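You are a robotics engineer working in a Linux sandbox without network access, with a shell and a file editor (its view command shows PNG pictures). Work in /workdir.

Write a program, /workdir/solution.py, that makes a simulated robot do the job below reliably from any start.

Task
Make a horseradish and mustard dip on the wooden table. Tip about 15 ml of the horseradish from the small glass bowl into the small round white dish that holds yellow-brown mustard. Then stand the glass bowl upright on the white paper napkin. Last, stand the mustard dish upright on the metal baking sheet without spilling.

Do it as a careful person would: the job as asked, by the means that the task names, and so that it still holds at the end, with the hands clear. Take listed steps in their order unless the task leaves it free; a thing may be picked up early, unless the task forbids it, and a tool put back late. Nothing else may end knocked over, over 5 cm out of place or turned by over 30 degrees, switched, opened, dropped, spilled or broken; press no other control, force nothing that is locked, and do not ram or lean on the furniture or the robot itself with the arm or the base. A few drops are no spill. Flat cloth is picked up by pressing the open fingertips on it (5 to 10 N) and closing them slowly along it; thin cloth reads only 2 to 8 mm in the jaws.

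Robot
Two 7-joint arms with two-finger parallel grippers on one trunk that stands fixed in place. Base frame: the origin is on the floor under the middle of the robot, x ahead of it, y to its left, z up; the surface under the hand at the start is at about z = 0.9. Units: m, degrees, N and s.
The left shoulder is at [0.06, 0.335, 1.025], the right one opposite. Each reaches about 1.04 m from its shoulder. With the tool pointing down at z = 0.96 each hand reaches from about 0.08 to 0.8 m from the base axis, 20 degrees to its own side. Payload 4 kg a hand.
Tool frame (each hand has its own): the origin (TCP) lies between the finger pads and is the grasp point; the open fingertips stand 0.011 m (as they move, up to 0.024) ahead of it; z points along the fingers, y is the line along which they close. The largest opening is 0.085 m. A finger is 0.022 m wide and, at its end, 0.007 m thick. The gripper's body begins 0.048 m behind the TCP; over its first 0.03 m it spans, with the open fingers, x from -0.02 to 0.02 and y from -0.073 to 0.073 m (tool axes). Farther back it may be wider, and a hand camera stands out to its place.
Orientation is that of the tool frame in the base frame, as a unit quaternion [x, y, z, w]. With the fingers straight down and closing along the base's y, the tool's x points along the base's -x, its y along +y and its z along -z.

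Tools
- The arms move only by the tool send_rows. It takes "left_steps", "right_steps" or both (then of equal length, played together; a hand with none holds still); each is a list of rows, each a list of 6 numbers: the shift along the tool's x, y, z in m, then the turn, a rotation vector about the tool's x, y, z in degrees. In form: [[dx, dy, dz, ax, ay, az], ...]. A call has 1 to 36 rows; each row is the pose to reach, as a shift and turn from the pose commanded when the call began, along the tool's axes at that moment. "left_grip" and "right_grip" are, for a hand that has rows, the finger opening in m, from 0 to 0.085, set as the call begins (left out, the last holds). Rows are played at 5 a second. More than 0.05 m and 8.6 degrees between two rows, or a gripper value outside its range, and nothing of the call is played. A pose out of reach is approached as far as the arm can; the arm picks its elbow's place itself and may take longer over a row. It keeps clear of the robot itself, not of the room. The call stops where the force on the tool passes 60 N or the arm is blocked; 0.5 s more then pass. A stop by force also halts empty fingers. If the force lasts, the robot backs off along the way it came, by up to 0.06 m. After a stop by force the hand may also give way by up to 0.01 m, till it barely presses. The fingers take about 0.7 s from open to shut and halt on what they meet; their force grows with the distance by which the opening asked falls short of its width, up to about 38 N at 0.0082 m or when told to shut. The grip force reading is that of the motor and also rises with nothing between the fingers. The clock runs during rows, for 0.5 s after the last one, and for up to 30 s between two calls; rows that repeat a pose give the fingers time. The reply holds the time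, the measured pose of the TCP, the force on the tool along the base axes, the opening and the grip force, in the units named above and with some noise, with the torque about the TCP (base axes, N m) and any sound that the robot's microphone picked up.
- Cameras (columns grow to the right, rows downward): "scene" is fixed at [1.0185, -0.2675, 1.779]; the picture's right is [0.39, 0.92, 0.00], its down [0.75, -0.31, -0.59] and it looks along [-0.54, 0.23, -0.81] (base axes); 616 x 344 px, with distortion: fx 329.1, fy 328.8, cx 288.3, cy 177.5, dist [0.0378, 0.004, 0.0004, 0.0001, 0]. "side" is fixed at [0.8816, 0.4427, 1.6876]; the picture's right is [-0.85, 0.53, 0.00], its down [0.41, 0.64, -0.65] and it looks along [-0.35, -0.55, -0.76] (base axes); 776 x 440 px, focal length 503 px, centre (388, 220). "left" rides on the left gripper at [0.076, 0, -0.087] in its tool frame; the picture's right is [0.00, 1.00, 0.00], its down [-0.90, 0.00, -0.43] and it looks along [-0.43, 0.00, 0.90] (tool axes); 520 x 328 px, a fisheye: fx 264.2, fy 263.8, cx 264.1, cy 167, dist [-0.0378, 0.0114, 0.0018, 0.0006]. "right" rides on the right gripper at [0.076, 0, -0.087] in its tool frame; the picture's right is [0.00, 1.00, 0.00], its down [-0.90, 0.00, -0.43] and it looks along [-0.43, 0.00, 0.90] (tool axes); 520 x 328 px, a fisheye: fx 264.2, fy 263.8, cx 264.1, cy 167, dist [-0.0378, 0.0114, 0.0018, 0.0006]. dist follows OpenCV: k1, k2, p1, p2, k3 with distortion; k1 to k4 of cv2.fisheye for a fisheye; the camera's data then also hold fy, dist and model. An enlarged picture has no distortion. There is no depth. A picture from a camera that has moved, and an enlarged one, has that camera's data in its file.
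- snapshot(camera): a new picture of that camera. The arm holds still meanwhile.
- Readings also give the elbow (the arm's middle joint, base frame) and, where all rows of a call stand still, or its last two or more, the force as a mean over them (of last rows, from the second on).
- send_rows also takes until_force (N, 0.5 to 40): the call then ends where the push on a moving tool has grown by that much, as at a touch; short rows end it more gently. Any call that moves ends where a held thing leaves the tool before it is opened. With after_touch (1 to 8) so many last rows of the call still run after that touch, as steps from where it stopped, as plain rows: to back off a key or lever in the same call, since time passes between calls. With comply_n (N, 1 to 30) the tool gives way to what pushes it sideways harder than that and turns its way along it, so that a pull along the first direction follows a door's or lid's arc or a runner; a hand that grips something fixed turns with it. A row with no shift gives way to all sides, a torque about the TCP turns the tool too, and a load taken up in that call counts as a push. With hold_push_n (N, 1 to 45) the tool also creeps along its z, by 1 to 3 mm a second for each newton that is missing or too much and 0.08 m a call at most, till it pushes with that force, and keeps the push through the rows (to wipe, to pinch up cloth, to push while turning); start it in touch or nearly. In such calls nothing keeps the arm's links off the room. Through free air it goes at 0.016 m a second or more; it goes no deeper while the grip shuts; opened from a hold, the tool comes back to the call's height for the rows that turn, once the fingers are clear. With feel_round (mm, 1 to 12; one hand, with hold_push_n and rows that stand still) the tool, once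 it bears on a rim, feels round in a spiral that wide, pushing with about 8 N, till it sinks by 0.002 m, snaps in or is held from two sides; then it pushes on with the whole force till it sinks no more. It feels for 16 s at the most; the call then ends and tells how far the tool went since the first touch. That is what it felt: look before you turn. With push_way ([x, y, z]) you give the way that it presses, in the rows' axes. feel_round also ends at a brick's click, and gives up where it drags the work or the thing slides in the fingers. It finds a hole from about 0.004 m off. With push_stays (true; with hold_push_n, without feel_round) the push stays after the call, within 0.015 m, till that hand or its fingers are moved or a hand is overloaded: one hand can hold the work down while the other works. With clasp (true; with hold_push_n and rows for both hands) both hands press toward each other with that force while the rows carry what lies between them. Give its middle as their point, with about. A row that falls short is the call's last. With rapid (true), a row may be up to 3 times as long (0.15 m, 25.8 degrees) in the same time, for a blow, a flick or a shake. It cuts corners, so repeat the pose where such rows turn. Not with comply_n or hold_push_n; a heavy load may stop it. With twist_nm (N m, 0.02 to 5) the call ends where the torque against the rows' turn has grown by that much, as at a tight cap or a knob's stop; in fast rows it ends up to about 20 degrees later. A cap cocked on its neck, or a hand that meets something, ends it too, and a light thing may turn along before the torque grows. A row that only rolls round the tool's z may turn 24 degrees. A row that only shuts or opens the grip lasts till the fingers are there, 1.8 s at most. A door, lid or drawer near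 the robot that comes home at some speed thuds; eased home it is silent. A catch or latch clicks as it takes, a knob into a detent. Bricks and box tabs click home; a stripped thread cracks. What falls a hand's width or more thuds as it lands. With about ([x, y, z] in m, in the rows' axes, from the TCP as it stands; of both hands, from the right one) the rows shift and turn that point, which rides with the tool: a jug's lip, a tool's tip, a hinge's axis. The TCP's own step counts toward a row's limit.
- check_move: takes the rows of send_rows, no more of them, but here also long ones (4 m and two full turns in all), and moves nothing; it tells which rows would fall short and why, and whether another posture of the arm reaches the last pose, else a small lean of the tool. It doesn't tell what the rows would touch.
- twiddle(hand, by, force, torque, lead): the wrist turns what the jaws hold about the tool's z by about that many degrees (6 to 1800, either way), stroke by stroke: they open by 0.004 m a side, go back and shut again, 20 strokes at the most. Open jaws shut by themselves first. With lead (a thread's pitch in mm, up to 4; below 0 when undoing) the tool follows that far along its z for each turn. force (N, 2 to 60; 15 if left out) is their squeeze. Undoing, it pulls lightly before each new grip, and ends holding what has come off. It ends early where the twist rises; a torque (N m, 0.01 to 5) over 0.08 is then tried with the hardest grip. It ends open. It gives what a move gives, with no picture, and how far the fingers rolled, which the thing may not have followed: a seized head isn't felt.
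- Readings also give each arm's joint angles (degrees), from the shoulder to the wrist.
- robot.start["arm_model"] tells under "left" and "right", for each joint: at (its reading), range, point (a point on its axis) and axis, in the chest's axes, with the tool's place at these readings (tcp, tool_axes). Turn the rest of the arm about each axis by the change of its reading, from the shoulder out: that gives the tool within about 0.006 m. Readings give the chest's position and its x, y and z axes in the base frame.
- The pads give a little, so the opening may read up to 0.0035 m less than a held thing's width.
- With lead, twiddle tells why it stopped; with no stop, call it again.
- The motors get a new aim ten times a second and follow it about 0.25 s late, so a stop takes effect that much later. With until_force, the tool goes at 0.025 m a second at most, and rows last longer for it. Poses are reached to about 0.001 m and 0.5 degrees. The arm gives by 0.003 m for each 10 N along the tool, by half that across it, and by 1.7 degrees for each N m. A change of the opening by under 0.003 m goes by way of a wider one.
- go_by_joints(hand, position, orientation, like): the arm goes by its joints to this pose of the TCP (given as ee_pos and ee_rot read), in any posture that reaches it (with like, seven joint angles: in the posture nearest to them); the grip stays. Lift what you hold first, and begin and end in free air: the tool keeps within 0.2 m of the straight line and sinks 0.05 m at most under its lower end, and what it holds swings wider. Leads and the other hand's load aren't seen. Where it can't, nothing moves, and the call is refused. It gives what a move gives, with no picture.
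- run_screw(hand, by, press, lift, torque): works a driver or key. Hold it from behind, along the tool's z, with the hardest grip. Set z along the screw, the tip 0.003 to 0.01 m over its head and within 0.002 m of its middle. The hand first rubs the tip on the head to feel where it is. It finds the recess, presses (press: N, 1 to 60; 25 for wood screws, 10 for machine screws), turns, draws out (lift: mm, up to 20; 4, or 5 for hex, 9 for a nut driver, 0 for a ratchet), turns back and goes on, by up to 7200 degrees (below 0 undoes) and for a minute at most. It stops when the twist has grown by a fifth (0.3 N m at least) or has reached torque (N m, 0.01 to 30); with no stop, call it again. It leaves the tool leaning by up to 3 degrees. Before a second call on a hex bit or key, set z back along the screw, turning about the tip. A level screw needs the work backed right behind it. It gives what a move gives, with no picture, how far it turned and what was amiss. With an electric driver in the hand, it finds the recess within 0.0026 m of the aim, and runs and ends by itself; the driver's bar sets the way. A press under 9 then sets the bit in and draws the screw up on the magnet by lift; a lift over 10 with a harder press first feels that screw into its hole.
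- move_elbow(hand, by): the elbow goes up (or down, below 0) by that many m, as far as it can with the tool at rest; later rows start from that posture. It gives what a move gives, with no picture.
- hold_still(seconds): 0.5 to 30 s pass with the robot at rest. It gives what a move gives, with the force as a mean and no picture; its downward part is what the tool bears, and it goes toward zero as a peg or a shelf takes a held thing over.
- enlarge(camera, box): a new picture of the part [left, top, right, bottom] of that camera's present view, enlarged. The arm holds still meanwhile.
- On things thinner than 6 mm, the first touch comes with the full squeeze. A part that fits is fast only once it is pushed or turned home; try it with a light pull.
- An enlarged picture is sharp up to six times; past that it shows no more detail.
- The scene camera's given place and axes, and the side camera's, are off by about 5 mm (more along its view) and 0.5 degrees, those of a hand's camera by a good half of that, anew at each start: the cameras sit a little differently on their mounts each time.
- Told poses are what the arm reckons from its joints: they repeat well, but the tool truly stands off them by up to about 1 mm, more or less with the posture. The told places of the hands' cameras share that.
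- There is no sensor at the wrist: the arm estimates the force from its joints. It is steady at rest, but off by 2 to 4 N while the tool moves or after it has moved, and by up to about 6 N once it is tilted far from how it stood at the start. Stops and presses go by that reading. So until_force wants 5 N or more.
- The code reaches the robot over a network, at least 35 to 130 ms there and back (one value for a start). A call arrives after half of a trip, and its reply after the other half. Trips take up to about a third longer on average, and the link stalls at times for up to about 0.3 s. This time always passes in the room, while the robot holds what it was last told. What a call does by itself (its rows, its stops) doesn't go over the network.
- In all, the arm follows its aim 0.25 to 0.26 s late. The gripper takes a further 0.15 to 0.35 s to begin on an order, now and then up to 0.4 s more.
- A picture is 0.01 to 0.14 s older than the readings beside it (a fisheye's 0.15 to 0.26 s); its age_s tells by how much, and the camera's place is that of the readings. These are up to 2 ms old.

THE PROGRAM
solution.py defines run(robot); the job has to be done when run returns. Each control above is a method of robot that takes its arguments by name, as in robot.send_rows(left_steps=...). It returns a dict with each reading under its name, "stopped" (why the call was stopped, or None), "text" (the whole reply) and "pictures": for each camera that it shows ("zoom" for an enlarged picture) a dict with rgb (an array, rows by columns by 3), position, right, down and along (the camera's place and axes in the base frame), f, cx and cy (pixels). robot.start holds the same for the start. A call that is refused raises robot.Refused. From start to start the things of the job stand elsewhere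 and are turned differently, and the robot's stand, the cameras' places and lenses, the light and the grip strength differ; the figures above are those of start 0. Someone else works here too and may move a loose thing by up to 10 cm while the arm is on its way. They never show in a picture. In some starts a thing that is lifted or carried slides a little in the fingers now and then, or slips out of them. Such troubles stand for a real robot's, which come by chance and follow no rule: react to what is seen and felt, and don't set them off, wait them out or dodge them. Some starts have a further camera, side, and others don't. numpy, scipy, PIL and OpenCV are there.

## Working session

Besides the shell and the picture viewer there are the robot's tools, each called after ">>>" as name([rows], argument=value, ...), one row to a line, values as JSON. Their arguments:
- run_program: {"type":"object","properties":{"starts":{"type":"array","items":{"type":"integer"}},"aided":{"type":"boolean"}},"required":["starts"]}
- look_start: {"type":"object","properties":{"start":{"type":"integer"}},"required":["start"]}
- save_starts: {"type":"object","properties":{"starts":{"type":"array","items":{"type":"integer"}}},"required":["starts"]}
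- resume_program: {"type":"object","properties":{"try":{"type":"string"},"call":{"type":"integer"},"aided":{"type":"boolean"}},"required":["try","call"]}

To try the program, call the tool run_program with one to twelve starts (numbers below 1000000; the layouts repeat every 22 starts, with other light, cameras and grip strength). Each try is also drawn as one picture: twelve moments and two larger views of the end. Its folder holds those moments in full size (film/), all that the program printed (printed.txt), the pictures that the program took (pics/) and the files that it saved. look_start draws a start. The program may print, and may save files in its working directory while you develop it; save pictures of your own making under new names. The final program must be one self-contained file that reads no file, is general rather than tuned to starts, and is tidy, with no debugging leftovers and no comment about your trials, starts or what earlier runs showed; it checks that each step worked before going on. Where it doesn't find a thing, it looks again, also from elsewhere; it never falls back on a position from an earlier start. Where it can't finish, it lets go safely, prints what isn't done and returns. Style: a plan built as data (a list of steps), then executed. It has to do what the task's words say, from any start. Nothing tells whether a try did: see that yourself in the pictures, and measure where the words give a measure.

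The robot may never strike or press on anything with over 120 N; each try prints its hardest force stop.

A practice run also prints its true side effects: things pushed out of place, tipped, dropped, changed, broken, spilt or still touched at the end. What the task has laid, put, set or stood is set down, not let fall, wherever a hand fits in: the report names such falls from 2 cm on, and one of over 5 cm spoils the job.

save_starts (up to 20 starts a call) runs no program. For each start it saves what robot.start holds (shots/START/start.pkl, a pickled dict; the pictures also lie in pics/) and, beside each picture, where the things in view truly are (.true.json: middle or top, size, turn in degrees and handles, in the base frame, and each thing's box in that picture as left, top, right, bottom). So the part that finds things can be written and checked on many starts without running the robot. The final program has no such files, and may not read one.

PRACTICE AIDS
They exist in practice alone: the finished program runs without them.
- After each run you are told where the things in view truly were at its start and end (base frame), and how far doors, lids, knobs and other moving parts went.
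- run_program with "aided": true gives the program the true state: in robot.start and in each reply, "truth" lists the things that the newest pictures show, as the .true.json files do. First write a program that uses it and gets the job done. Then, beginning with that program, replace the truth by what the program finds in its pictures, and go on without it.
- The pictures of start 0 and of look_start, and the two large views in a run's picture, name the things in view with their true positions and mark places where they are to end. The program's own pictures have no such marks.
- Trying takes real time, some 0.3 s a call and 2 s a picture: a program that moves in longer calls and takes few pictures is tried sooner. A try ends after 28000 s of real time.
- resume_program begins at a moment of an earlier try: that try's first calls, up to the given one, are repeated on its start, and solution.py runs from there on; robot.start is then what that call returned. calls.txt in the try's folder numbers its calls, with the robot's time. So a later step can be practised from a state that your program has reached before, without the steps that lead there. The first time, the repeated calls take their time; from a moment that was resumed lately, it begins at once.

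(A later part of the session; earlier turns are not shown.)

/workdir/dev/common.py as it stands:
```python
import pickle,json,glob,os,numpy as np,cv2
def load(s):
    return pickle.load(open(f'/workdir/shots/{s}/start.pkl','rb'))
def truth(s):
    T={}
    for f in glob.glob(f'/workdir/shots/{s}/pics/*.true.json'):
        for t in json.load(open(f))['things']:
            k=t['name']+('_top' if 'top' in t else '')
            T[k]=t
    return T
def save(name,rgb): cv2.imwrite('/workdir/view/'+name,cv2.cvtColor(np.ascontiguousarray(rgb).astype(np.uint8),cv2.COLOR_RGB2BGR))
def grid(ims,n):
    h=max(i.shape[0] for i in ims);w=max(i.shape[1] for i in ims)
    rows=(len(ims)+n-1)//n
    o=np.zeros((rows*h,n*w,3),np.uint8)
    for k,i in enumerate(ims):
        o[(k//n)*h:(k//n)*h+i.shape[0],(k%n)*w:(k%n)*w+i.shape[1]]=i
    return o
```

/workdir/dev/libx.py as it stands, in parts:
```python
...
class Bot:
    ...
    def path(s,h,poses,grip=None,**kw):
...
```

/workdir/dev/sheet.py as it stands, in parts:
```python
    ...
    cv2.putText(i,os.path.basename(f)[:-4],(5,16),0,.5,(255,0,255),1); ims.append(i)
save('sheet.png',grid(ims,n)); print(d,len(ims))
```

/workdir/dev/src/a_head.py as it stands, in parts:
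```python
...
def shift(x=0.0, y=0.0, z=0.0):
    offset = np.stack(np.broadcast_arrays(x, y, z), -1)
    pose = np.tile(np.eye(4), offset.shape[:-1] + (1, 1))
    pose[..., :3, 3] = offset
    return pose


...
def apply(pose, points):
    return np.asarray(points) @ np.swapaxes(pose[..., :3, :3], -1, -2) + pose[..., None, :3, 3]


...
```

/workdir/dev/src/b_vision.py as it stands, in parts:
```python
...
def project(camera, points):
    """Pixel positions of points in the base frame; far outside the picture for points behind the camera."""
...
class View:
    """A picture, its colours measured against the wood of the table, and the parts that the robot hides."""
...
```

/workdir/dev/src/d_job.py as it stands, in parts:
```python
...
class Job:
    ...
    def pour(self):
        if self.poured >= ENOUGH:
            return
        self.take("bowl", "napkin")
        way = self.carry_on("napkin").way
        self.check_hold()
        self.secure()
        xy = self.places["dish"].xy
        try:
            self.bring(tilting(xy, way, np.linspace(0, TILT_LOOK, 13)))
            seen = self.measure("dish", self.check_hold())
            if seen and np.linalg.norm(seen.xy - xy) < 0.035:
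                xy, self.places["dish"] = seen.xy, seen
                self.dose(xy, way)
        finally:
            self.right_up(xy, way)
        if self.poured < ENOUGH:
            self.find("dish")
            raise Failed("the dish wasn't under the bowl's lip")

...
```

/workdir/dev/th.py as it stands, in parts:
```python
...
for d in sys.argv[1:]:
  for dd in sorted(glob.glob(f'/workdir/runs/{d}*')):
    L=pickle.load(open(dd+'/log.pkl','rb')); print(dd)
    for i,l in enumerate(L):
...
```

>>> run_program(starts=[2,3,4,5,6,7], aided=true)

```text
start 2: the program ran to its end; ended at 169 s after 105 calls; force stops 0; side effects: none; picture: runs/016_start2/film.png
truly, at the start (base frame, m): small glass bowl middle [0.383, 0.275, 0.923], turned -148.0 degrees; mustard dish middle [0.374, -0.083, 0.915], turned -77.0 degrees; paper napkin middle [0.658, 0.168, 0.901], its own corners [[0.569, 0.2, 0.9], [0.65, 0.074, 0.9], [0.65, 0.074, 0.901], [0.569, 0.2, 0.901]], 54% lying open; baking sheet top [0.555, -0.279, 0.904], turned 1.0 degrees; baking sheet middle [0.555, -0.279, 0.909], turned 1.0 degrees; teaspoon middle [0.562, -0.314, 0.911], turned -89.0 degrees; spoon middle [0.667, -0.23, 0.951], turned -88.0 degrees
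truly, at the end (base frame, m): small glass bowl middle [0.66, 0.171, 0.924], turned 149.0 degrees; mustard dish middle [0.469, -0.284, 0.919], turned -131.0 degrees; paper napkin middle [0.658, 0.168, 0.901], its own corners [[0.569, 0.2, 0.9], [0.65, 0.074, 0.9], [0.65, 0.074, 0.901], [0.569, 0.2, 0.901]], 54% lying open; baking sheet top [0.556, -0.279, 0.904], turned 1.0 degrees; tongs middle [0.405, 0.805, 0.915], turned -90.0 degrees; teaspoon middle [0.563, -0.314, 0.911], turned -89.0 degrees; whisk middle [0.48, 0.8, 0.927], turned -90.0 degrees; small ramekin middle [0.645, 0.675, 0.923], turned -90.0 degrees; baking sheet middle [0.556, -0.279, 0.909], turned 1.0 degrees; lid middle [0.675, 0.78, 1.021], turned -80.0 degrees; fork middle [0.69, 0.595, 0.911], turned -4.0 degrees; rectangular dish middle [0.723, 0.452, 0.934], turned -90.0 degrees
rue-believed [1. 2. 6.]
   [25] hold t88 w0.0060 dish 0.60 change [ 0.  0. -0.] 0 deg, tilt 99 true 95  true-believed [0. 1. 5.]
   [26] hold t89 w0.0060 dish 0.57 change [0. 0. 0.] 0 deg, tilt 100 true 96  true-believed [1. 1. 5.]
   [27] hold t94 w0.0060 dish 0.58 change [0. 0. 0.] 0 deg, tilt 72 true 68  true-believed [1. 1. 6.]
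   [28] hold t98 w0.0060 dish 0.58 change [0. 0. 0.] 0 deg, tilt 0 true 4  true-believed [1. 2. 5.]
  t98 rank cost [0.5] n 4 (0.0s)
  t103 carry_on None joints [20.9, 49.7, -10.7, 55.9, -30.8, 45.8, 46.8] off [-0.  0. -0.  0.  0. -0.  0.] (0.1s)
   [29] hold t103 w0.0060 dish 0.58 change [ 0. -0. -0.] 0 deg, tilt 0 true 4  true-believed [1. 1. 5.]
  t103 sight napkin x1 None (0.8s)
  t103 sight napkin x2 xy [0.664 0.156] yaw 120 score 0.95 err [  6. -12.] (1.4s)
   guarded True dz 0.0083 [0.2, 0.8, 0.7]
  t116 set_down  (0.0s)
  t116 sight bowl x1 None (0.1s)
  t116 measure bowl xy [0.6597 0.1681] yaw 0 score 0.71 err [-0. -3.] (0.2s)
  t116 sight napkin x1 None (0.7s)
  t116 sight napkin x2 xy [0.664 0.156] yaw 120 score 0.80 err [  6. -12.] (1.2s)
  t116 rank cost [357.26, 1.25] n 8 (0.0s)
  t124 travel right side 0 [-20.9, 31.6, -30.7, 43.2, 5.7, 107.6, 85.8] (0.0s)
  t124 sight sheet x1 xy [ 0.556 -0.284] yaw 0 score 0.89 err [ 0. -5.] (1.1s)
  t124 rank cost [3.99, 3.89] n 24 (0.7s)
  t130 travel right side 1 [-7.8, 17.9, -53.8, 73.4, 12.7, 96.1, 16.8] (0.0s)
  t132 sight dish x1 None (0.0s)
  t132 measure dish xy [ 0.3744 -0.0857] yaw 0 score 0.77 err [ 0. -3.] (0.1s)
  t134 sight dish x1 None (0.1s)
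  t134 measure dish xy [ 0.372  -0.0865] yaw 0 score 0.57 err [-2. -4.] (0.1s)
   guarded False dz 0.0002 [0.6, 0.8, 0.6]
   [40] hold t142 w0.0060 dish 0.58 change [-0.  0.  0.] 0 deg, tilt 0 true 1  true-believed [-1.  0.  0.]
  t142 rank cost [3.19] n 11 (0.0s)
  t146 carry_on None joints [-24.6, 20.7, -32.6, 97.4, 10.2, 65.1, -10.2] off [ 1. -0.  1. -0. -0.  0.  1.] (0.1s)
   [41] hold t146 w0.0060 dish 0.58 change [ 0. -0. -2.] 0 deg, tilt 0 true 1  true-believed [-1. -0.  2.]
  t146 sight sheet x1 None (1.3s)
  t146 sight sheet x2 xy [ 0.56  -0.288] yaw 0 score 0.93 err [ 4. -9.] (2.6s)
   guarded True dz 0.0082 [-0.3, 0.1, -0.2]
  t160 set_down  (0.0s)
  t160 sight dish x1 None (0.1s)
  t160 measure dish xy [ 0.4683 -0.2852] yaw 0 score 0.73 err [-1. -1.] (0.1s)
  t160 sight sheet x1 xy [ 0.552 -0.28 ] yaw 0 score 0.70 err [-4. -1.] (1.0s)
  t169 travel right side 0 [-93.4, 19.4, -57.1, 78.2, -7.7, 98.3, 106.0] (0.0s)

start 3: the program ran to its end; ended at 182 s after 106 calls; force stops 0; side effects: none; picture: runs/016_start3/film.png
truly, at the start (base frame, m): small glass bowl middle [0.719, 0.056, 0.923], turned -123.0 degrees; mustard dish middle [0.424, 0.131, 0.915], turned 169.0 degrees; paper napkin middle [0.658, 0.268, 0.901], its own corners [[0.569, 0.3, 0.9], [0.65, 0.174, 0.9], [0.65, 0.174, 0.901], [0.569, 0.3, 0.901]], 54% lying open; baking sheet top [0.555, -0.318, 0.904], turned 1.0 degrees; baking sheet middle [0.555, -0.318, 0.909], turned 1.0 degrees; spoon middle [0.667, -0.269, 0.951], turned -88.0 degrees; teaspoon middle [0.562, -0.353, 0.911], turned -89.0 degrees
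truly, at the end (base frame, m): small glass bowl middle [0.66, 0.273, 0.924], turned -96.0 degrees; mustard dish middle [0.465, -0.33, 0.919], turned 179.0 degrees; paper napkin middle [0.658, 0.268, 0.901], its own corners [[0.569, 0.3, 0.9], [0.65, 0.174, 0.9], [0.65, 0.174, 0.901], [0.569, 0.3, 0.901]], 54% lying open; baking sheet top [0.558, -0.317, 0.904], turned 1.0 degrees; teaspoon middle [0.565, -0.352, 0.911], turned -88.0 degrees; baking sheet middle [0.558, -0.317, 0.909], turned 1.0 degrees; rectangular dish middle [0.723, 0.552, 0.934], turned -90.0 degrees
old t99 w0.0060 dish 0.55 change [ 2. -1. -0.] 1 deg, tilt 73 true 67  true-believed [0. 1. 2.]
   [28] hold t104 w0.0052 dish 0.55 change [-3.  1. -1.] 0 deg, tilt 0 true 10  true-believed [-0.  2.  0.]
  t104 rank cost [0.07] n 7 (0.0s)
  t109 carry_on None joints [18.3, 35.3, -16.5, 84.5, 60.6, 61.9, -88.0] off [ 1. -0.  1.  0. -1. -1.  0.] (0.1s)
   [29] hold t109 w0.0036 dish 0.55 change [-1. -0. -5.] 2 deg, tilt 2 true 11  true-believed [-1.  1.  1.]
  t109 sight napkin x1 None (0.6s)
  t109 sight napkin x2 xy [0.656 0.268] yaw 120 score 0.82 err [-2.  0.] (1.0s)
   guarded True dz 0.0171 [2.0, 2.2, 2.0]
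  t120 set_down  (0.0s)
  t120 sight bowl x1 None (0.1s)
  t120 measure bowl xy [0.6606 0.2686] yaw 0 score 0.54 err [ 1. -4.] (0.2s)
  t120 sight napkin x1 None (0.6s)
  t120 sight napkin x2 xy [0.656 0.268] yaw 120 score 0.92 err [-2.  0.] (1.2s)
  t120 rank cost [434.46, 1.38] n 8 (0.0s)
  t135 travel left side 0 [-10.9, 15.8, 59.0, 80.9, 149.4, -109.1, -44.1] (0.0s)
  t140 travel right side 0 [-24.3, 32.2, -31.2, 42.3, 6.3, 109.0, 89.5] (0.0s)
  t140 sight sheet x1 xy [ 0.552 -0.316] yaw 0 score 0.98 err [-4.  2.] (1.2s)
  t140 rank cost [3.37, 3.31] n 25 (0.8s)
  t145 travel right side -1 [11.3, 29.8, -37.5, 60.9, -11.0, 85.5, 76.9] (0.0s)
  t147 sight dish x1 xy [0.42  0.128] yaw 0 score 0.83 err [-4. -3.] (0.1s)
  t147 measure dish xy [0.4189 0.1293] yaw 0 score 0.68 err [-5. -2.] (0.2s)
  t149 sight dish x1 xy [0.42  0.132] yaw 0 score 0.57 err [-4.  1.] (0.1s)
  t149 measure dish xy [0.4193 0.1306] yaw 0 score 0.55 err [-5. -0.] (0.2s)
   guarded False dz -0.0006 [-2.1, 0.8, 2.0]
   [40] hold t156 w0.0069 dish 0.55 change [ 0. -0.  0.] 0 deg, tilt 0 true 2  true-believed [-4. -1.  2.]
  t156 rank cost [3.07] n 10 (0.0s)
  t162 carry_on None joints [-42.5, 32.5, -35.0, 88.6, -5.9, 82.4, 131.2] off [ 1.  0.  1. -1. -0.  1. -0.] (0.1s)
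   [41] hold t162 w0.0060 dish 0.55 change [ 1.  0. -4.] 0 deg, tilt 0 true 7  true-believed [-8. -2.  5.]
  t162 sight sheet x1 None (1.2s)
  t162 sight sheet x2 xy [ 0.548 -0.32 ] yaw 0 score 0.96 err [-8. -2.] (2.5s)
   guarded True dz 0.0116 [-1.2, -0.6, 2.1]
  t176 set_down  (0.0s)
  t176 sight dish x1 None (0.0s)
  t176 measure dish xy [ 0.4614 -0.3314] yaw 0 score 0.78 err [-3. -1.] (0.1s)
  t176 sight sheet x1 xy [ 0.556 -0.316] yaw 0 score 0.83 err [-1.  2.] (1.1s)
   near limit [-41.2, 32.8, -35.1, 55.2, -6.9, 114.5, 126.5]
  t182 travel right side 0 [-93.6, 19.6, -57.5, 78.1, -7.6, 98.4, 106.0] (0.0s)

start 4: the program ran to its end; ended at 184 s after 107 calls; force stops 0; side effects: none; picture: runs/016_start4/film.png
truly, at the start (base frame, m): small glass bowl middle [0.373, 0.072, 0.923], turned 94.0 degrees; mustard dish middle [0.715, 0.097, 0.915], turned -17.0 degrees; paper napkin middle [0.658, 0.268, 0.901], its own corners [[0.569, 0.3, 0.9], [0.65, 0.174, 0.9], [0.65, 0.174, 0.901], [0.569, 0.3, 0.901]], 54% lying open; baking sheet top [0.555, -0.163, 0.904], turned 1.0 degrees; teaspoon middle [0.562, -0.198, 0.911], turned -89.0 degrees; baking sheet middle [0.555, -0.163, 0.909], turned 1.0 degrees; spoon middle [0.667, -0.114, 0.951], turned -88.0 degrees
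truly, at the end (base frame, m): small glass bowl middle [0.656, 0.258, 0.924], turned 127.0 degrees; mustard dish middle [0.462, -0.192, 0.919], turned 79.0 degrees; paper napkin middle [0.658, 0.268, 0.901], its own corners [[0.569, 0.3, 0.9], [0.65, 0.174, 0.9], [0.65, 0.174, 0.901], [0.569, 0.3, 0.901]], 54% lying open; baking sheet top [0.556, -0.163, 0.904], turned 1.0 degrees; rectangular dish middle [0.723, 0.552, 0.934], turned -90.0 degrees
 [26] hold t95 w0.0059 dish 0.66 change [-0.  0. -0.] 0 deg, tilt 100 true 99  true-believed [ 1. -2.  1.]
   [27] hold t99 w0.0059 dish 0.66 change [0. 0. 0.] 0 deg, tilt 72 true 71  true-believed [ 1. -2.  1.]
   [28] hold t105 w0.0059 dish 0.66 change [-0.  0.  0.] 0 deg, tilt 0 true 1  true-believed [-1. -2.  1.]
  t105 rank cost [0.05] n 6 (0.0s)
  t108 carry_on None joints [-38.9, 46.2, -46.1, 75.3, -9.3, 52.4, 59.2] off [-1.  0. -1.  1.  1. -1. -0.] (0.1s)
   [29] hold t108 w0.0059 dish 0.66 change [0. 0. 0.] 0 deg, tilt 0 true 1  true-believed [-1. -1.  2.]
  t108 sight napkin x1 None (0.5s)
  t108 sight napkin x2 xy [0.66  0.272] yaw 120 score 0.94 err [2. 4.] (1.0s)
   guarded True dz 0.0071 [0.0, 0.8, -0.2]
  t119 set_down  (0.0s)
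  t119 sight bowl x1 None (0.1s)
  t119 measure bowl xy [0.6535 0.2534] yaw 0 score 0.60 err [-2. -5.] (0.2s)
  t119 sight napkin x1 None (0.7s)
  t119 sight napkin x2 xy [0.66  0.272] yaw 120 score 0.89 err [2. 4.] (1.1s)
  t119 rank cost [593.57, 0.82] n 8 (0.0s)
  t127 travel left side 0 [-93.2, 19.3, -56.6, 78.2, -8.2, 98.4, 106.3] (0.0s)
  t132 travel right side 0 [-8.7, 31.1, -34.0, 44.8, 7.7, 104.9, 71.4] (0.0s)
  t132 sight sheet x1 xy [ 0.548 -0.164] yaw 0 score 0.93 err [-8. -1.] (1.1s)
  t132 rank cost [476.39, 3.34] n 16 (0.9s)
  t140 travel right side -1 [32.0, 38.8, -29.8, 43.2, 36.1, 76.8, -32.2] (0.0s)
  t142 sight dish x1 xy [0.712 0.1  ] yaw 0 score 0.73 err [-3.  3.] (0.1s)
  t142 measure dish xy [0.7138 0.0955] yaw 0 score 0.71 err [-1. -1.] (0.1s)
  t144 sight dish x1 None (0.1s)
  t144 measure dish xy [0.7133 0.0963] yaw 0 score 0.66 err [-2. -1.] (0.1s)
   guarded False dz -0.0000 [0.0, 0.4, 0.4]
   [40] hold t151 w0.0064 dish 0.66 change [-0. -0. -0.] 0 deg, tilt 0 true 2  true-believed [-5. -2.  1.]
  t151 rank cost [3.04] n 9 (0.0s)
  t164 carry_on None joints [-50.3, 45.7, -80.6, 100.7, 16.7, 65.4, 79.6] off [-0.  0. -0.  0.  0. -0. -0.] (0.1s)
   [41] hold t164 w0.0064 dish 0.66 change [ 3.  0. -2.] 0 deg, tilt 0 true 3  true-believed [-8. -0.  4.]
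  t164 sight sheet x1 None (1.2s)
  t164 sight sheet x2 xy [ 0.56  -0.164] yaw 0 score 0.95 err [ 4. -1.] (2.6s)
   guarded True dz 0.0077 [-0.7, 0.8, 0.4]
  t178 set_down  (0.0s)
  t178 sight dish x1 None (0.1s)
  t178 measure dish xy [ 0.4587 -0.1959] yaw 0 score 0.83 err [-3. -4.] (0.1s)
  t178 sight sheet x1 xy [ 0.552 -0.164] yaw 0 score 0.76 err [-4. -1.] (1.2s)
  t184 travel right side 0 [-93.7, 20.0, -58.3, 77.9, -7.1, 98.5, 105.2] (0.0s)

start 5: the program ran to its end; ended at 208 s after 127 calls; force stops 0; side effects: none; picture: runs/016_start5/film.png
truly, at the start (base frame, m): small glass bowl middle [0.453, 0.092, 0.923], turned 161.0 degrees; mustard dish middle [0.609, 0.086, 0.915], turned -68.0 degrees; paper napkin middle [0.658, 0.268, 0.901], its own corners [[0.569, 0.3, 0.9], [0.65, 0.174, 0.9], [0.65, 0.174, 0.901], [0.569, 0.3, 0.901]], 54% lying open; baking sheet top [0.555, -0.282, 0.904], turned 1.0 degrees; baking sheet middle [0.555, -0.282, 0.909], turned 1.0 degrees; teaspoon middle [0.562, -0.317, 0.911], turned -89.0 degrees; spoon middle [0.667, -0.234, 0.95], turned -88.0 degrees
truly, at the end (base frame, m): small glass bowl middle [0.668, 0.262, 0.924], turned -167.0 degrees; mustard dish middle [0.472, -0.311, 0.919], turned -138.0 degrees; paper napkin middle [0.658, 0.268, 0.901], its own corners [[0.569, 0.3, 0.9], [0.65, 0.174, 0.9], [0.65, 0.174, 0.901], [0.569, 0.3, 0.901]], 54% lying open; baking sheet top [0.558, -0.281, 0.904], turned 1.0 degrees; teaspoon middle [0.566, -0.315, 0.911], turned -88.0 degrees; baking sheet middle [0.558, -0.281, 0.909], turned 1.0 degrees; rectangular dish middle [0.722, 0.553, 0.934], turned -90.0 degrees
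.07, 1.06] n 8 (0.0s)
  t118 travel left side 0 [-93.5, 19.6, -57.2, 78.2, -7.8, 98.3, 106.1] (0.0s)
  t122 travel right side 0 [-22.5, 30.9, -34.8, 45.3, 7.5, 107.1, 84.3] (0.0s)
  t122 sight sheet x1 xy [ 0.552 -0.276] yaw 0 score 0.97 err [-4.  6.] (1.1s)
  t122 rank cost [3.75, 3.8] n 36 (0.7s)
  t128 travel right side 0 [-93.4, 19.6, -57.5, 78.0, -7.6, 98.5, 105.9] (0.0s)
  t132 travel left side 1 [-18.8, 25.8, -42.6, 68.3, -8.1, 75.9, 62.7] (0.0s)
  t134 sight dish x1 xy [0.608 0.084] yaw 0 score 0.65 err [-1. -2.] (0.1s)
  t134 measure dish xy [0.6125 0.0831] yaw 0 score 0.56 err [ 3. -3.] (0.1s)
  t136 sight dish x1 None (0.1s)
  t136 measure dish xy [0.611  0.0847] yaw 0 score 0.42 err [ 2. -1.] (0.1s)
   guarded False dz -0.0000 [0.9, 0.7, 3.4]
   [40] hold t144 w0.0064 dish 0.61 change [-0. -0.  0.] 0 deg, tilt 0 true 4  true-believed [-5.  0.  3.]
  t144 rank cost [3.47] n 5 (0.0s)
  t155 travel left side 0 [-93.4, 19.3, -56.9, 78.3, -8.1, 98.3, 106.3] (0.0s)
  t155 sight dish x2 None (0.1s)
  t155 rank cost [0.18, 0.12] n 44 (0.0s)
  t162 travel right side 0 [-10.1, 17.4, -57.6, 70.0, 14.5, 90.1, 1.5] (0.0s)
  t162 sight dish x3 xy [ 0.508 -0.008] yaw 0 score 0.58 err [-5.  3.] (0.2s)
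stand the mustard dish on the baking sheet: the dish slipped out of the fingers
  t162 rank cost [3.96, 3.95] n 35 (1.0s)
  t168 travel right side -1 [28.7, 23.3, -46.1, 72.6, 45.5, 83.4, -72.9] (0.0s)
  t170 sight dish x1 xy [ 0.512 -0.004] yaw 0 score 0.80 err [-1.  7.] (0.1s)
  t170 measure dish xy [ 0.5167 -0.0105] yaw 0 score 0.67 err [4. 1.] (0.2s)
  t171 sight dish x1 None (0.0s)
  t171 measure dish xy [ 0.5164 -0.0063] yaw 0 score 0.56 err [3. 5.] (0.1s)
   guarded False dz 0.0003 [-0.6, 0.0, 0.5]
   [49] hold t178 w0.0064 dish 0.61 change [0. 0. 0.] 0 deg, tilt 0 true 3  true-believed [-5. -1.  1.]
  t178 rank cost [3.64] n 11 (0.0s)
  t183 carry_on None joints [7.3, 22.7, -25.6, 101.4, 43.3, 67.7, -111.4] off [ 0. -0.  0.  0. -0. -1.  0.] (0.1s)
   [50] hold t183 w0.0064 dish 0.61 change [ 1.  0. -2.] 0 deg, tilt 0 true 3  true-believed [-6. -2.  3.]
  t183 sight sheet x1 xy [ 0.56 -0.28] yaw 0 score 0.81 err [4. 2.] (1.1s)
   guarded True dz 0.0081 [-0.4, 0.1, -0.1]
  t194 set_down  (0.0s)
  t194 sight dish x1 None (0.1s)
  t194 measure dish xy [ 0.4744 -0.3135] yaw 0 score 0.77 err [ 4. -2.] (0.1s)
  t194 sight sheet x1 xy [ 0.56 -0.28] yaw 0 score 0.84 err [3. 2.] (1.5s)
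  t208 travel right side 0 [-93.8, 19.7, -58.2, 78.3, -7.3, 98.3, 105.4] (0.0s)

start 6: the program ran to its end; ended at 179 s after 106 calls; force stops 0; side effects: none; picture: runs/016_start6/film.png
truly, at the start (base frame, m): small glass bowl middle [0.336, -0.013, 0.923], turned -50.0 degrees; mustard dish middle [0.442, 0.181, 0.915], turned 115.0 degrees; paper napkin middle [0.608, 0.218, 0.901], its own corners [[0.519, 0.25, 0.9], [0.6, 0.124, 0.9], [0.6, 0.124, 0.901], [0.519, 0.25, 0.901]], 54% lying open; baking sheet top [0.505, -0.292, 0.904], turned 1.0 degrees; spoon middle [0.617, -0.244, 0.95], turned -88.0 degrees; baking sheet middle [0.505, -0.292, 0.909], turned 1.0 degrees; teaspoon middle [0.512, -0.327, 0.911], turned -89.0 degrees; rectangular dish middle [0.672, 0.503, 0.934], turned -90.0 degrees
truly, at the end (base frame, m): small glass bowl middle [0.605, 0.212, 0.924], turned -14.0 degrees; mustard dish middle [0.415, -0.32, 0.919], turned 72.0 degrees; paper napkin middle [0.608, 0.218, 0.901], its own corners [[0.519, 0.25, 0.9], [0.6, 0.124, 0.9], [0.6, 0.124, 0.901], [0.519, 0.25, 0.901]], 54% lying open; baking sheet top [0.506, -0.292, 0.904], turned 1.0 degrees; teaspoon middle [0.513, -0.327, 0.911], turned -89.0 degrees; baking sheet middle [0.506, -0.292, 0.909], turned 1.0 degrees; small ramekin middle [0.595, 0.725, 0.923], turned -90.0 degrees; rectangular dish middle [0.672, 0.503, 0.934], turned -90.0 degrees; tongs middle [0.355, 0.855, 0.915], turned -90.0 degrees; fork middle [0.64, 0.645, 0.911], turned -4.0 degrees; spoon middle [0.624, -0.241, 0.955], turned -88.0 degrees; whisk middle [0.43, 0.85, 0.927], turned -90.0 degrees; lid middle [0.625, 0.83, 1.021], turned -80.0 degrees
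ved [-3. -2. -4.]
   [27] hold t98 w0.0061 dish 0.63 change [0. 0. 0.] 0 deg, tilt 72 true 72  true-believed [-4. -2. -4.]
   [28] hold t103 w0.0061 dish 0.63 change [-0.  0.  0.] 0 deg, tilt 0 true 2  true-believed [-4. -2. -4.]
  t103 rank cost [0.04] n 7 (0.0s)
  t106 carry_on None joints [-27.9, 45.5, -34.5, 70.8, -18.8, 66.4, 77.1] off [ 0.  0. -0. -0.  0.  0.  0.] (0.1s)
   [29] hold t106 w0.0061 dish 0.63 change [-0.  0.  0.] 0 deg, tilt 0 true 2  true-believed [-4. -2. -5.]
  t106 sight napkin x1 None (0.8s)
  t106 sight napkin x2 xy [0.604 0.224] yaw 120 score 0.90 err [-4.  6.] (1.4s)
   guarded True dz 0.0127 [0.5, 0.5, 1.7]
   guarded True dz 0.0118 [-0.8, 0.1, 2.4]
  t119 set_down  (0.0s)
  t119 sight bowl x1 None (0.1s)
  t119 measure bowl xy [0.6094 0.2113] yaw 0 score 0.57 err [ 4. -1.] (0.2s)
  t119 sight napkin x1 None (0.7s)
  t119 sight napkin x2 xy [0.608 0.22 ] yaw 120 score 0.73 err [0. 2.] (1.2s)
  t119 rank cost [204.89, 0.63] n 8 (0.0s)
  t127 travel left side 0 [-93.5, 19.5, -57.6, 78.1, -7.5, 98.3, 106.0] (0.0s)
  t132 travel right side 0 [-31.9, 24.2, -41.4, 57.5, 5.9, 102.6, 84.4] (0.0s)
  t132 sight sheet x1 xy [ 0.504 -0.292] yaw 0 score 0.92 err [-2.  0.] (1.0s)
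  t132 rank cost [3.77, 3.85] n 31 (0.8s)
  t138 travel right side 0 [-93.0, 19.4, -56.6, 78.1, -7.9, 98.5, 106.0] (0.0s)
  t140 travel left side 1 [-58.2, 18.7, -66.6, 84.1, -12.9, 87.9, 93.6] (0.0s)
  t142 sight dish x1 xy [0.444 0.18 ] yaw 0 score 0.71 err [ 2. -1.] (0.1s)
  t142 measure dish xy [0.4445 0.1761] yaw 0 score 0.68 err [ 3. -5.] (0.2s)
  t144 sight dish x1 None (0.0s)
  t144 measure dish xy [0.4432 0.1778] yaw 0 score 0.70 err [ 1. -3.] (0.1s)
   guarded False dz 0.0004 [-0.4, 0.3, -0.8]
   [40] hold t152 w0.0065 dish 0.63 change [ 0. -0.  0.] 0 deg, tilt 0 true 4  true-believed [-7.  0.  2.]
  t152 rank cost [3.53] n 5 (0.0s)
  t158 carry_on None joints [36.6, 58.3, -44.7, 41.8, 9.9, 75.4, 69.5] off [-0. -0.  0.  1. -0. -1.  0.] (0.1s)
   [41] hold t158 w0.0065 dish 0.63 change [-0. -0.  0.] 0 deg, tilt 0 true 5  true-believed [-6.  0.  3.]
  t158 sight sheet x1 xy [ 0.504 -0.296] yaw 0 score 0.58 err [-2. -4.] (1.2s)
   guarded True dz 0.0070 [-0.9, 0.7, 0.0]
  t169 set_down  (0.0s)
  t169 sight dish x1 None (0.1s)
  t169 measure dish xy [ 0.4164 -0.3237] yaw 0 score 0.79 err [ 1. -4.] (0.1s)
  t169 sight sheet x1 xy [ 0.504 -0.296] yaw 0 score 0.83 err [-2. -4.] (1.1s)
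  t179 travel left side 0 [-93.5, 19.4, -57.2, 78.3, -7.8, 98.3, 106.0] (0.0s)

start 7: the program ran to its end; ended at 179 s after 104 calls; force stops 0; side effects: none; picture: runs/016_start7/film.png
truly, at the start (base frame, m): small glass bowl middle [0.425, 0.336, 0.923], turned -105.0 degrees; mustard dish middle [0.482, 0.005, 0.915], turned 12.0 degrees; paper napkin middle [0.658, 0.218, 0.901], its own corners [[0.569, 0.25, 0.9], [0.65, 0.124, 0.9], [0.65, 0.124, 0.901], [0.569, 0.25, 0.901]], 54% lying open; baking sheet top [0.555, -0.208, 0.904], turned 1.0 degrees; baking sheet middle [0.555, -0.208, 0.909], turned 1.0 degrees; teaspoon middle [0.562, -0.243, 0.911], turned -89.0 degrees; spoon middle [0.667, -0.159, 0.952], turned -88.0 degrees
truly, at the end (base frame, m): small glass bowl middle [0.666, 0.226, 0.924], turned -140.0 degrees; mustard dish middle [0.465, -0.237, 0.919], turned 111.0 degrees; paper napkin middle [0.658, 0.218, 0.901], its own corners [[0.569, 0.25, 0.9], [0.65, 0.124, 0.9], [0.65, 0.124, 0.901], [0.569, 0.25, 0.901]], 54% lying open; baking sheet top [0.556, -0.208, 0.904], turned 1.0 degrees; tongs middle [0.405, 0.855, 0.915], turned -90.0 degrees; teaspoon middle [0.563, -0.243, 0.911], turned -89.0 degrees; small ramekin middle [0.645, 0.725, 0.923], turned -90.0 degrees; whisk middle [0.48, 0.85, 0.927], turned -90.0 degrees; rectangular dish middle [0.723, 0.502, 0.934], turned -90.0 degrees
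 [25] hold t91 w0.0061 dish 0.59 change [-0.  0. -0.] 0 deg, tilt 99 true 96  true-believed [-2.  1. -2.]
   [26] hold t93 w0.0061 dish 0.60 change [0. 0. 0.] 0 deg, tilt 100 true 97  true-believed [-2.  1. -2.]
   [27] hold t98 w0.0061 dish 0.60 change [-1.  0. -0.] 1 deg, tilt 71 true 69  true-believed [-1.  1. -2.]
   [28] hold t102 w0.0056 dish 0.60 change [-0.  0.  0.] 0 deg, tilt 0 true 5  true-believed [-3.  1. -3.]
  t102 rank cost [0.08] n 3 (0.0s)
  t106 carry_on None joints [26.7, 52.7, -15.5, 48.6, -9.7, 44.4, 19.2] off [ 0.  0. -0. -0.  0.  1. -0.] (0.1s)
   [29] hold t106 w0.0056 dish 0.60 change [ 0. -0.  0.] 0 deg, tilt 0 true 4  true-believed [-2.  1. -2.]
  t106 sight napkin x1 None (0.7s)
  t106 sight napkin x2 xy [0.66  0.224] yaw 130 score 0.58 err [2. 6.] (1.6s)
   guarded True dz 0.0115 [0.1, -0.2, 1.2]
  t118 set_down  (0.0s)
  t118 sight bowl x1 None (0.1s)
  t118 measure bowl xy [0.6619 0.2231] yaw 0 score 0.54 err [-4. -3.] (0.2s)
  t118 sight napkin x1 None (0.7s)
  t118 sight napkin x2 xy [0.656 0.22 ] yaw 120 score 0.88 err [-2.  2.] (1.1s)
  t118 rank cost [139.92, 0.96] n 8 (0.0s)
  t126 travel right side 0 [-12.9, 30.7, -31.3, 44.9, 5.7, 105.5, 77.3] (0.0s)
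  t126 sight sheet x1 xy [ 0.552 -0.208] yaw 0 score 0.89 err [-4.  0.] (1.0s)
  t126 rank cost [706.98, 3.31] n 14 (0.7s)
  t137 travel right side -1 [33.3, 22.7, -46.2, 73.6, 46.0, 85.7, -77.6] (0.0s)
  t139 sight dish x1 xy [0.48  0.008] yaw 0 score 0.87 err [-2.  3.] (0.1s)
  t139 measure dish xy [0.4819 0.0036] yaw 0 score 0.60 err [-0. -1.] (0.1s)
  t141 sight dish x1 None (0.1s)
  t141 measure dish xy [0.4829 0.0033] yaw 0 score 0.54 err [ 1. -2.] (0.1s)
   guarded False dz -0.0004 [1.2, 0.4, -0.6]
   [40] hold t148 w0.0064 dish 0.60 change [0. 0. 0.] 0 deg, tilt 0 true 4  true-believed [-5.  0.  2.]
  t148 rank cost [2.98] n 6 (0.0s)
  t162 carry_on None joints [-62.3, 52.3, -95.3, 109.8, 31.0, 59.8, 51.4] off [-0.  1. -1.  1.  1. -0. -1.] (0.1s)
   [41] hold t162 w0.0051 dish 0.60 change [10.  0. -4.] 8 deg, tilt 8 true 9  true-believed [-10.   1.   1.]
  t162 sight sheet x1 xy [ 0.548 -0.208] yaw 0 score 0.80 err [-8.  0.] (1.2s)
   guarded True dz 0.0147 [-0.3, -0.5, 0.6]
  t173 set_down  (0.0s)
  t173 sight dish x1 None (0.1s)
  t173 measure dish xy [ 0.4619 -0.2386] yaw 0 score 0.76 err [-3. -2.] (0.1s)
  t173 sight sheet x1 xy [ 0.556 -0.204] yaw 0 score 0.79 err [0. 4.] (1.1s)
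  t179 travel right side 0 [-93.9, 19.4, -57.9, 78.3, -7.5, 98.2, 105.7] (0.0s)
```

```bash
cd /workdir/dev; for s in 2 3 4 5 6 7; do echo == $s; grep -E "hold t|^[a-z]|check|near" ../runs/016_start$s/printed.txt | cut -c1-130 | awk 'NR<=3 || /^[a-z]/ || /check/ || NR==22 || NR==23'; done; cat > pv.py <<'E'
import sys
from common import *
rows=[]
for d in sys.argv[2:]:
  for dd in sorted(glob.glob(f'/workdir/runs/{d}*')):
    L=[l for l in pickle.load(open(dd+'/log.pkl','rb')) if 'dose' in l['who'] or 'right_up' in l['who']]
    for i in eval(sys.argv[1]):
        l=L[min(i,len(L)-1)]; im=l['pic']['rgb'][40:320]; right=l['hold'][2][1,3]<0
        im=(im[:,220:480] if right else im[:,48:308]).copy(); t=l['truth'].get('bowl',{}).get('tilt')
        cv2.putText(im,f'{dd[-8:]} {i} t{t}',(3,14),0,.45,(255,0,255),1); rows.append(im)
save('sheet.png',grid(rows,len(eval(sys.argv[1]))))
E
python pv.py '[2,9,12,15,18,19,20]' 016
```

```text
== 2
   [5] hold t48 w0.0065 dish 0.00 change [ 0. -0. -0.] 0 deg, tilt 0 true 1  true-believed [-1.  1.  1.]
   [6] hold t54 w0.0060 dish 0.00 change [-1. -0. -3.] 0 deg, tilt 0 true 1  true-believed [-1.  2.  4.]
   [7] hold t59 w0.0060 dish 0.00 change [-0.  0. -0.] 0 deg, tilt 72 true 71  true-believed [-0.  2.  3.]
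   [26] hold t89 w0.0060 dish 0.57 change [0. 0. 0.] 0 deg, tilt 100 true 96  true-believed [1. 1. 5.]
   [27] hold t94 w0.0060 dish 0.58 change [0. 0. 0.] 0 deg, tilt 72 true 68  true-believed [1. 1. 6.]
== 3
   [5] hold t54 w0.0060 dish 0.00 change [-0. -0. -0.] 0 deg, tilt 0 true 1  true-believed [-0.  2. -1.]
   [6] hold t59 w0.0060 dish 0.00 change [ 0. -0. -0.] 0 deg, tilt 0 true 1  true-believed [-1.  1. -0.]
   [7] hold t64 w0.0060 dish 0.00 change [-3.  0. -4.] 1 deg, tilt 71 true 69  true-believed [0. 2. 2.]
   [26] hold t94 w0.0060 dish 0.55 change [-0.  0. -0.] 0 deg, tilt 100 true 95  true-believed [2. 1. 2.]
   [27] hold t99 w0.0060 dish 0.55 change [ 2. -1. -0.] 1 deg, tilt 73 true 67  true-believed [0. 1. 2.]
== 4
   [5] hold t53 w0.0059 dish 0.00 change [0. 0. 0.] 0 deg, tilt 0 true 1  true-believed [-1. -0.  0.]
   [6] hold t58 w0.0059 dish 0.00 change [-0. -0.  0.] 0 deg, tilt 0 true 1  true-believed [-1. -1. -0.]
   [7] hold t64 w0.0059 dish 0.00 change [ 0.  0. -0.] 0 deg, tilt 72 true 72  true-believed [ 0. -2. -0.]
   [26] hold t95 w0.0059 dish 0.66 change [-0.  0. -0.] 0 deg, tilt 100 true 99  true-believed [ 1. -2.  1.]
   [27] hold t99 w0.0059 dish 0.66 change [0. 0. 0.] 0 deg, tilt 72 true 71  true-believed [ 1. -2.  1.]
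== 5
   [5] hold t48 w0.0060 dish 0.00 change [-0.  0. -0.] 0 deg, tilt 0 true 2  true-believed [-1. -1. -1.]
   [6] hold t51 w0.0060 dish 0.00 change [0. 0. 0.] 0 deg, tilt 0 true 2  true-believed [-2. -1. -0.]
   [7] hold t56 w0.0060 dish 0.00 change [-0.  1. -4.] 0 deg, tilt 72 true 70  true-believed [-0. -2.  3.]
   [26] hold t86 w0.0060 dish 0.57 change [-0. -0.  0.] 0 deg, tilt 99 true 98  true-believed [-1. -2.  2.]
   [27] hold t90 w0.0060 dish 0.61 change [-0.  0. -0.] 0 deg, tilt 72 true 71  true-believed [-0. -2.  2.]
stand the mustard dish on the baking sheet: the dish slipped out of the fingers
== 6
   [5] hold t50 w0.0061 dish 0.00 change [ 0. -0.  0.] 0 deg, tilt 0 true 2  true-believed [ 0. -1. -0.]
   [6] hold t57 w0.0061 dish 0.00 change [4. 1. 4.] 0 deg, tilt 0 true 2  true-believed [-4. -2. -5.]
   [7] hold t62 w0.0061 dish 0.00 change [-0. -0.  0.] 0 deg, tilt 72 true 72  true-believed [-3. -2. -5.]
   [26] hold t93 w0.0061 dish 0.62 change [-0.  0.  0.] 0 deg, tilt 100 true 100  true-believed [-3. -2. -4.]
   [27] hold t98 w0.0061 dish 0.63 change [0. 0. 0.] 0 deg, tilt 72 true 72  true-believed [-4. -2. -4.]
== 7
   [5] hold t52 w0.0064 dish 0.00 change [ 0.  0. -0.] 0 deg, tilt 0 true 0  true-believed [-1.  2. -1.]
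   [6] hold t58 w0.0064 dish 0.00 change [-0.  0.  0.] 0 deg, tilt 0 true 0  true-believed [-0.  2. -1.]
   [7] hold t63 w0.0064 dish 0.00 change [ 0. -0.  0.] 0 deg, tilt 72 true 72  true-believed [-0.  1.  0.]
   [26] hold t93 w0.0061 dish 0.60 change [0. 0. 0.] 0 deg, tilt 100 true 97  true-believed [-2.  1. -2.]
   [27] hold t98 w0.0061 dish 0.60 change [-1.  0. -0.] 1 deg, tilt 71 true 69  true-believed [-1.  1. -2.]
```

View /workdir/view/sheet.png

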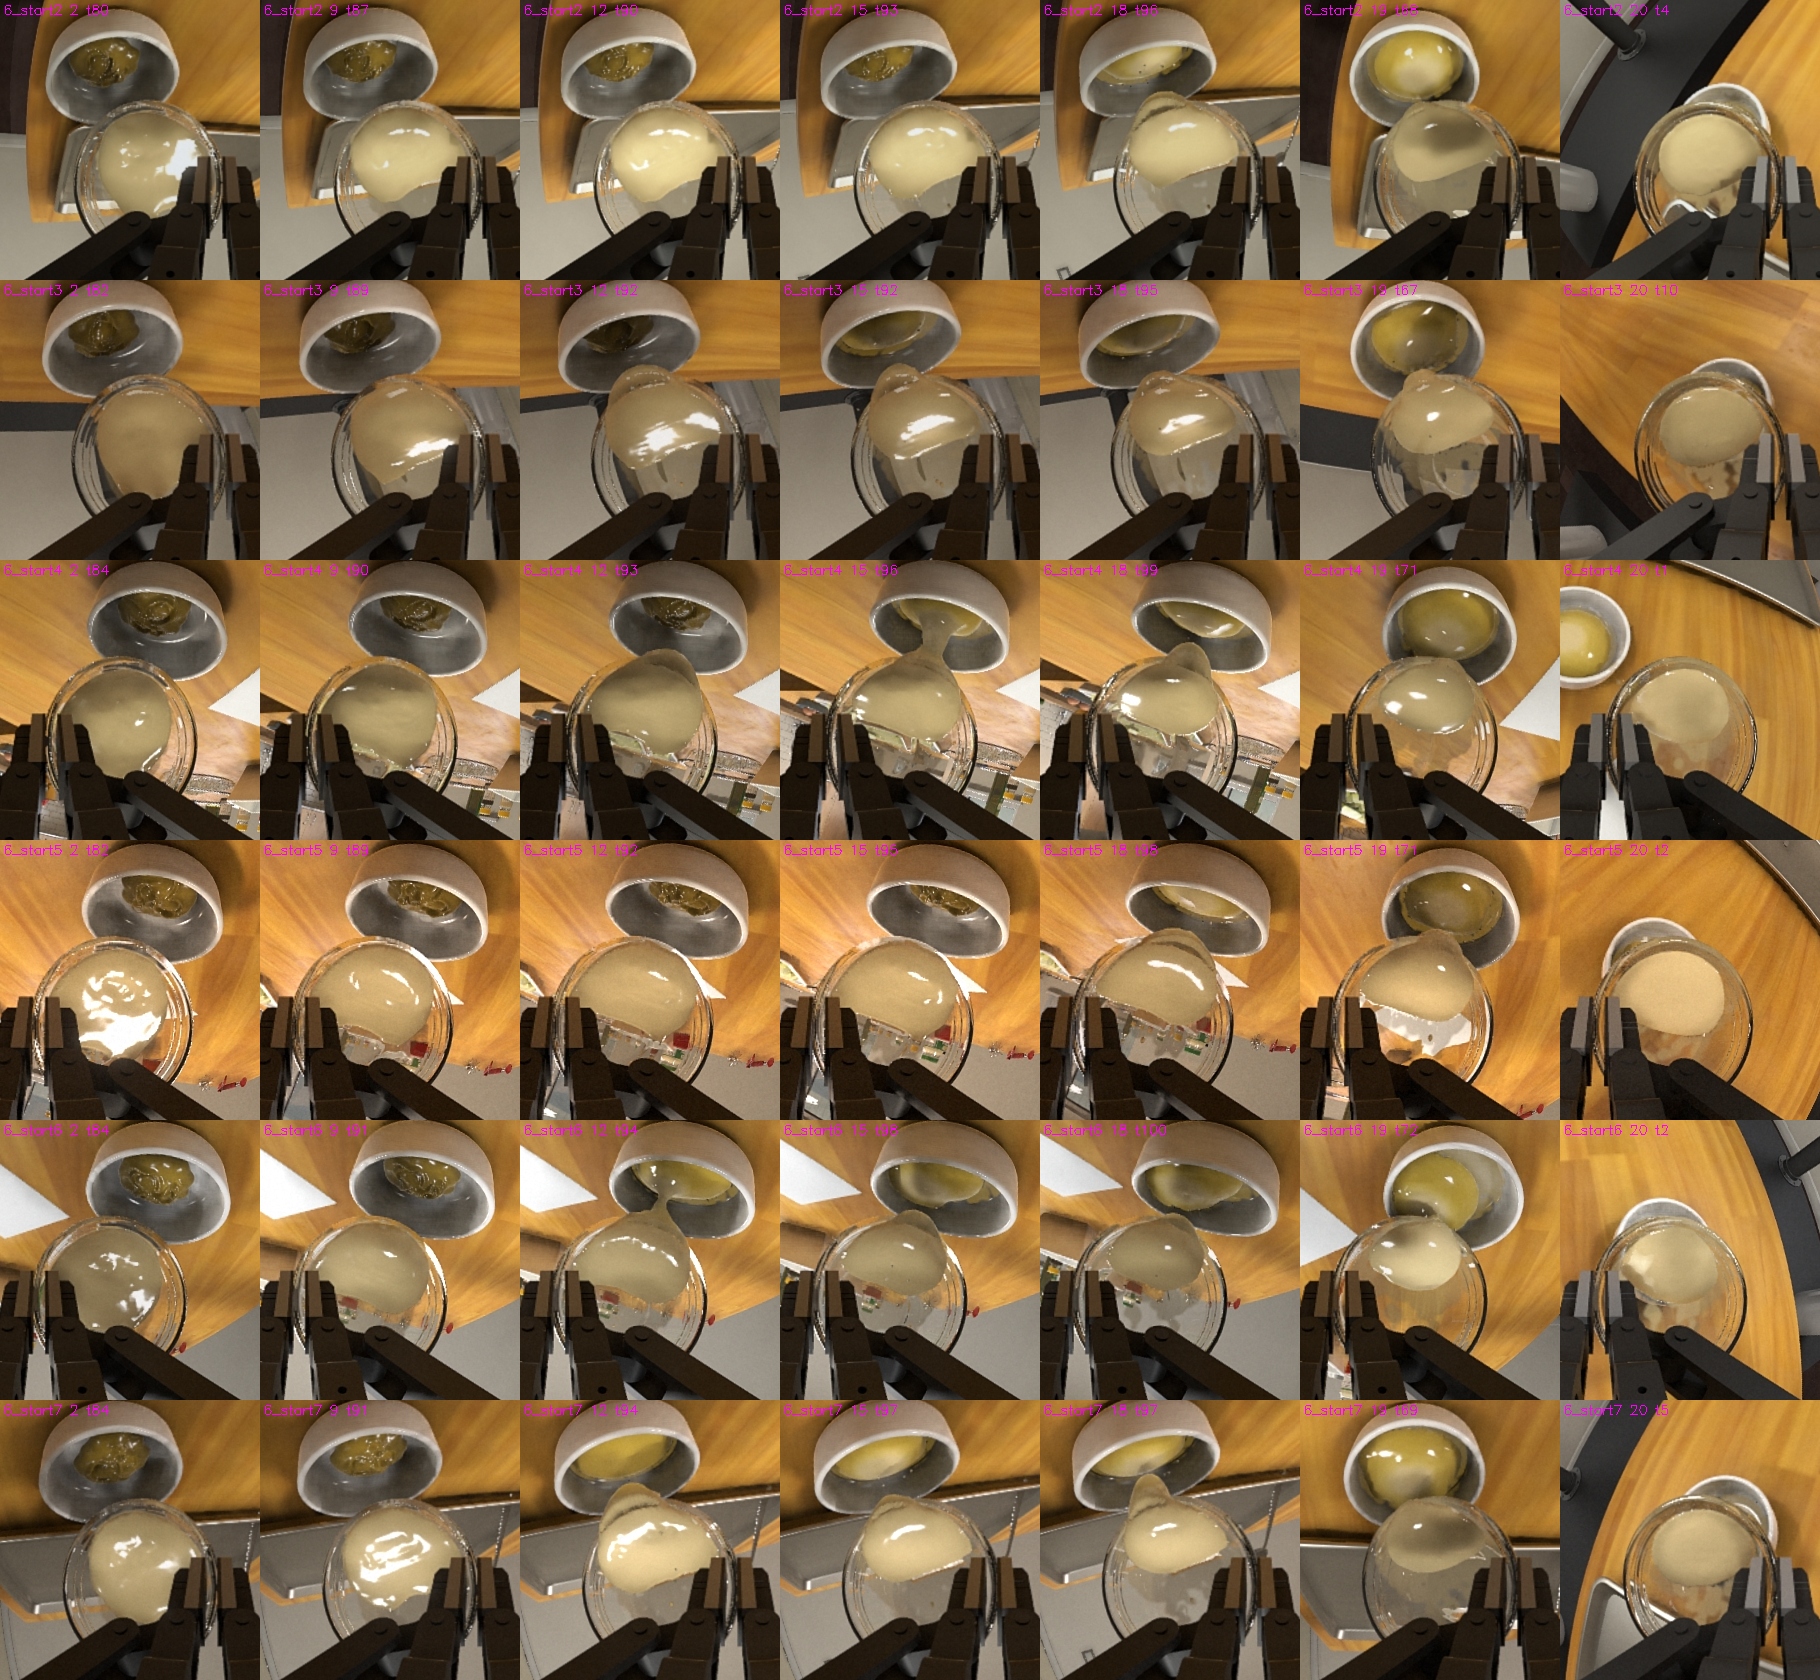

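```bash
cd /workdir/dev; cat > gl.py <<'E'
import sys
from common import *
exec(''.join(open(f'/workdir/dev/src/{n}.py').read() for n in ('a_head','b_vision','c_plan')))
np.set_printoptions(linewidth=220,suppress=True,precision=2)
def pose(st,h):
    p=shift(*st[h+'_ee_pos']); p[:3,:3]=Rotation.from_quat(st[h+'_ee_rot']).as_matrix(); return p
def runs(pats):
    for d in pats:
        for dd in sorted(glob.glob(f'/workdir/runs/{d}*')):
            if os.path.exists(dd+'/log.pkl'): yield dd,pickle.load(open(dd+'/log.pkl','rb'))
def held(l):
    h=l.get('after',l['hold']); return pose(l['read'],h[1])@np.linalg.inv(h[2])
def pours(L): return [l for l in L if l['hold'] and l['cam']==l['hold'][1] and ('dose' in l['who'] or 'right_up' in l['who'] or ('pour' in l['who'][:3] and held(l)[2,2]<.5))]
def rect(l,img,n=1.0,z=0.0):
    x,y=np.mgrid[-50:50:n,-50:50:n]/1000; s=np.sign(l['hold'][2][1,3])
    return cv2.remap(img,project(l['pic'],apply(held(l),np.dstack([x,y*s,0*x+z]))),None,cv2.INTER_LINEAR)
E
cat > g1.py <<'E'
from gl import *
rows=[]
for dd,L in runs(['014','016']):
    P=pours(L); 
    if dd.endswith('22'): continue
    for i in (9,14,17 if '014' in dd else 19):
        l=P[i]; v=View(l['pic']); r,g,b=cv2.split(v.log)
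        rows.append(rect(l,l['pic']['rgb'],.5))
        A=rect(l,r-b,.5); B=rect(l,(r-g)-0.285*(r-b),.5)
        rows.append(cv2.applyColorMap(np.clip(A/1.2*255,0,255).astype(np.uint8),cv2.COLORMAP_TURBO)[...,::-1])
        rows.append(cv2.applyColorMap(np.clip((B+.15)/.3*255,0,255).astype(np.uint8),cv2.COLORMAP_TURBO)[...,::-1])
save('sheet.png',grid(rows,9))
E
python g1.py
```

```text
(no output)
```

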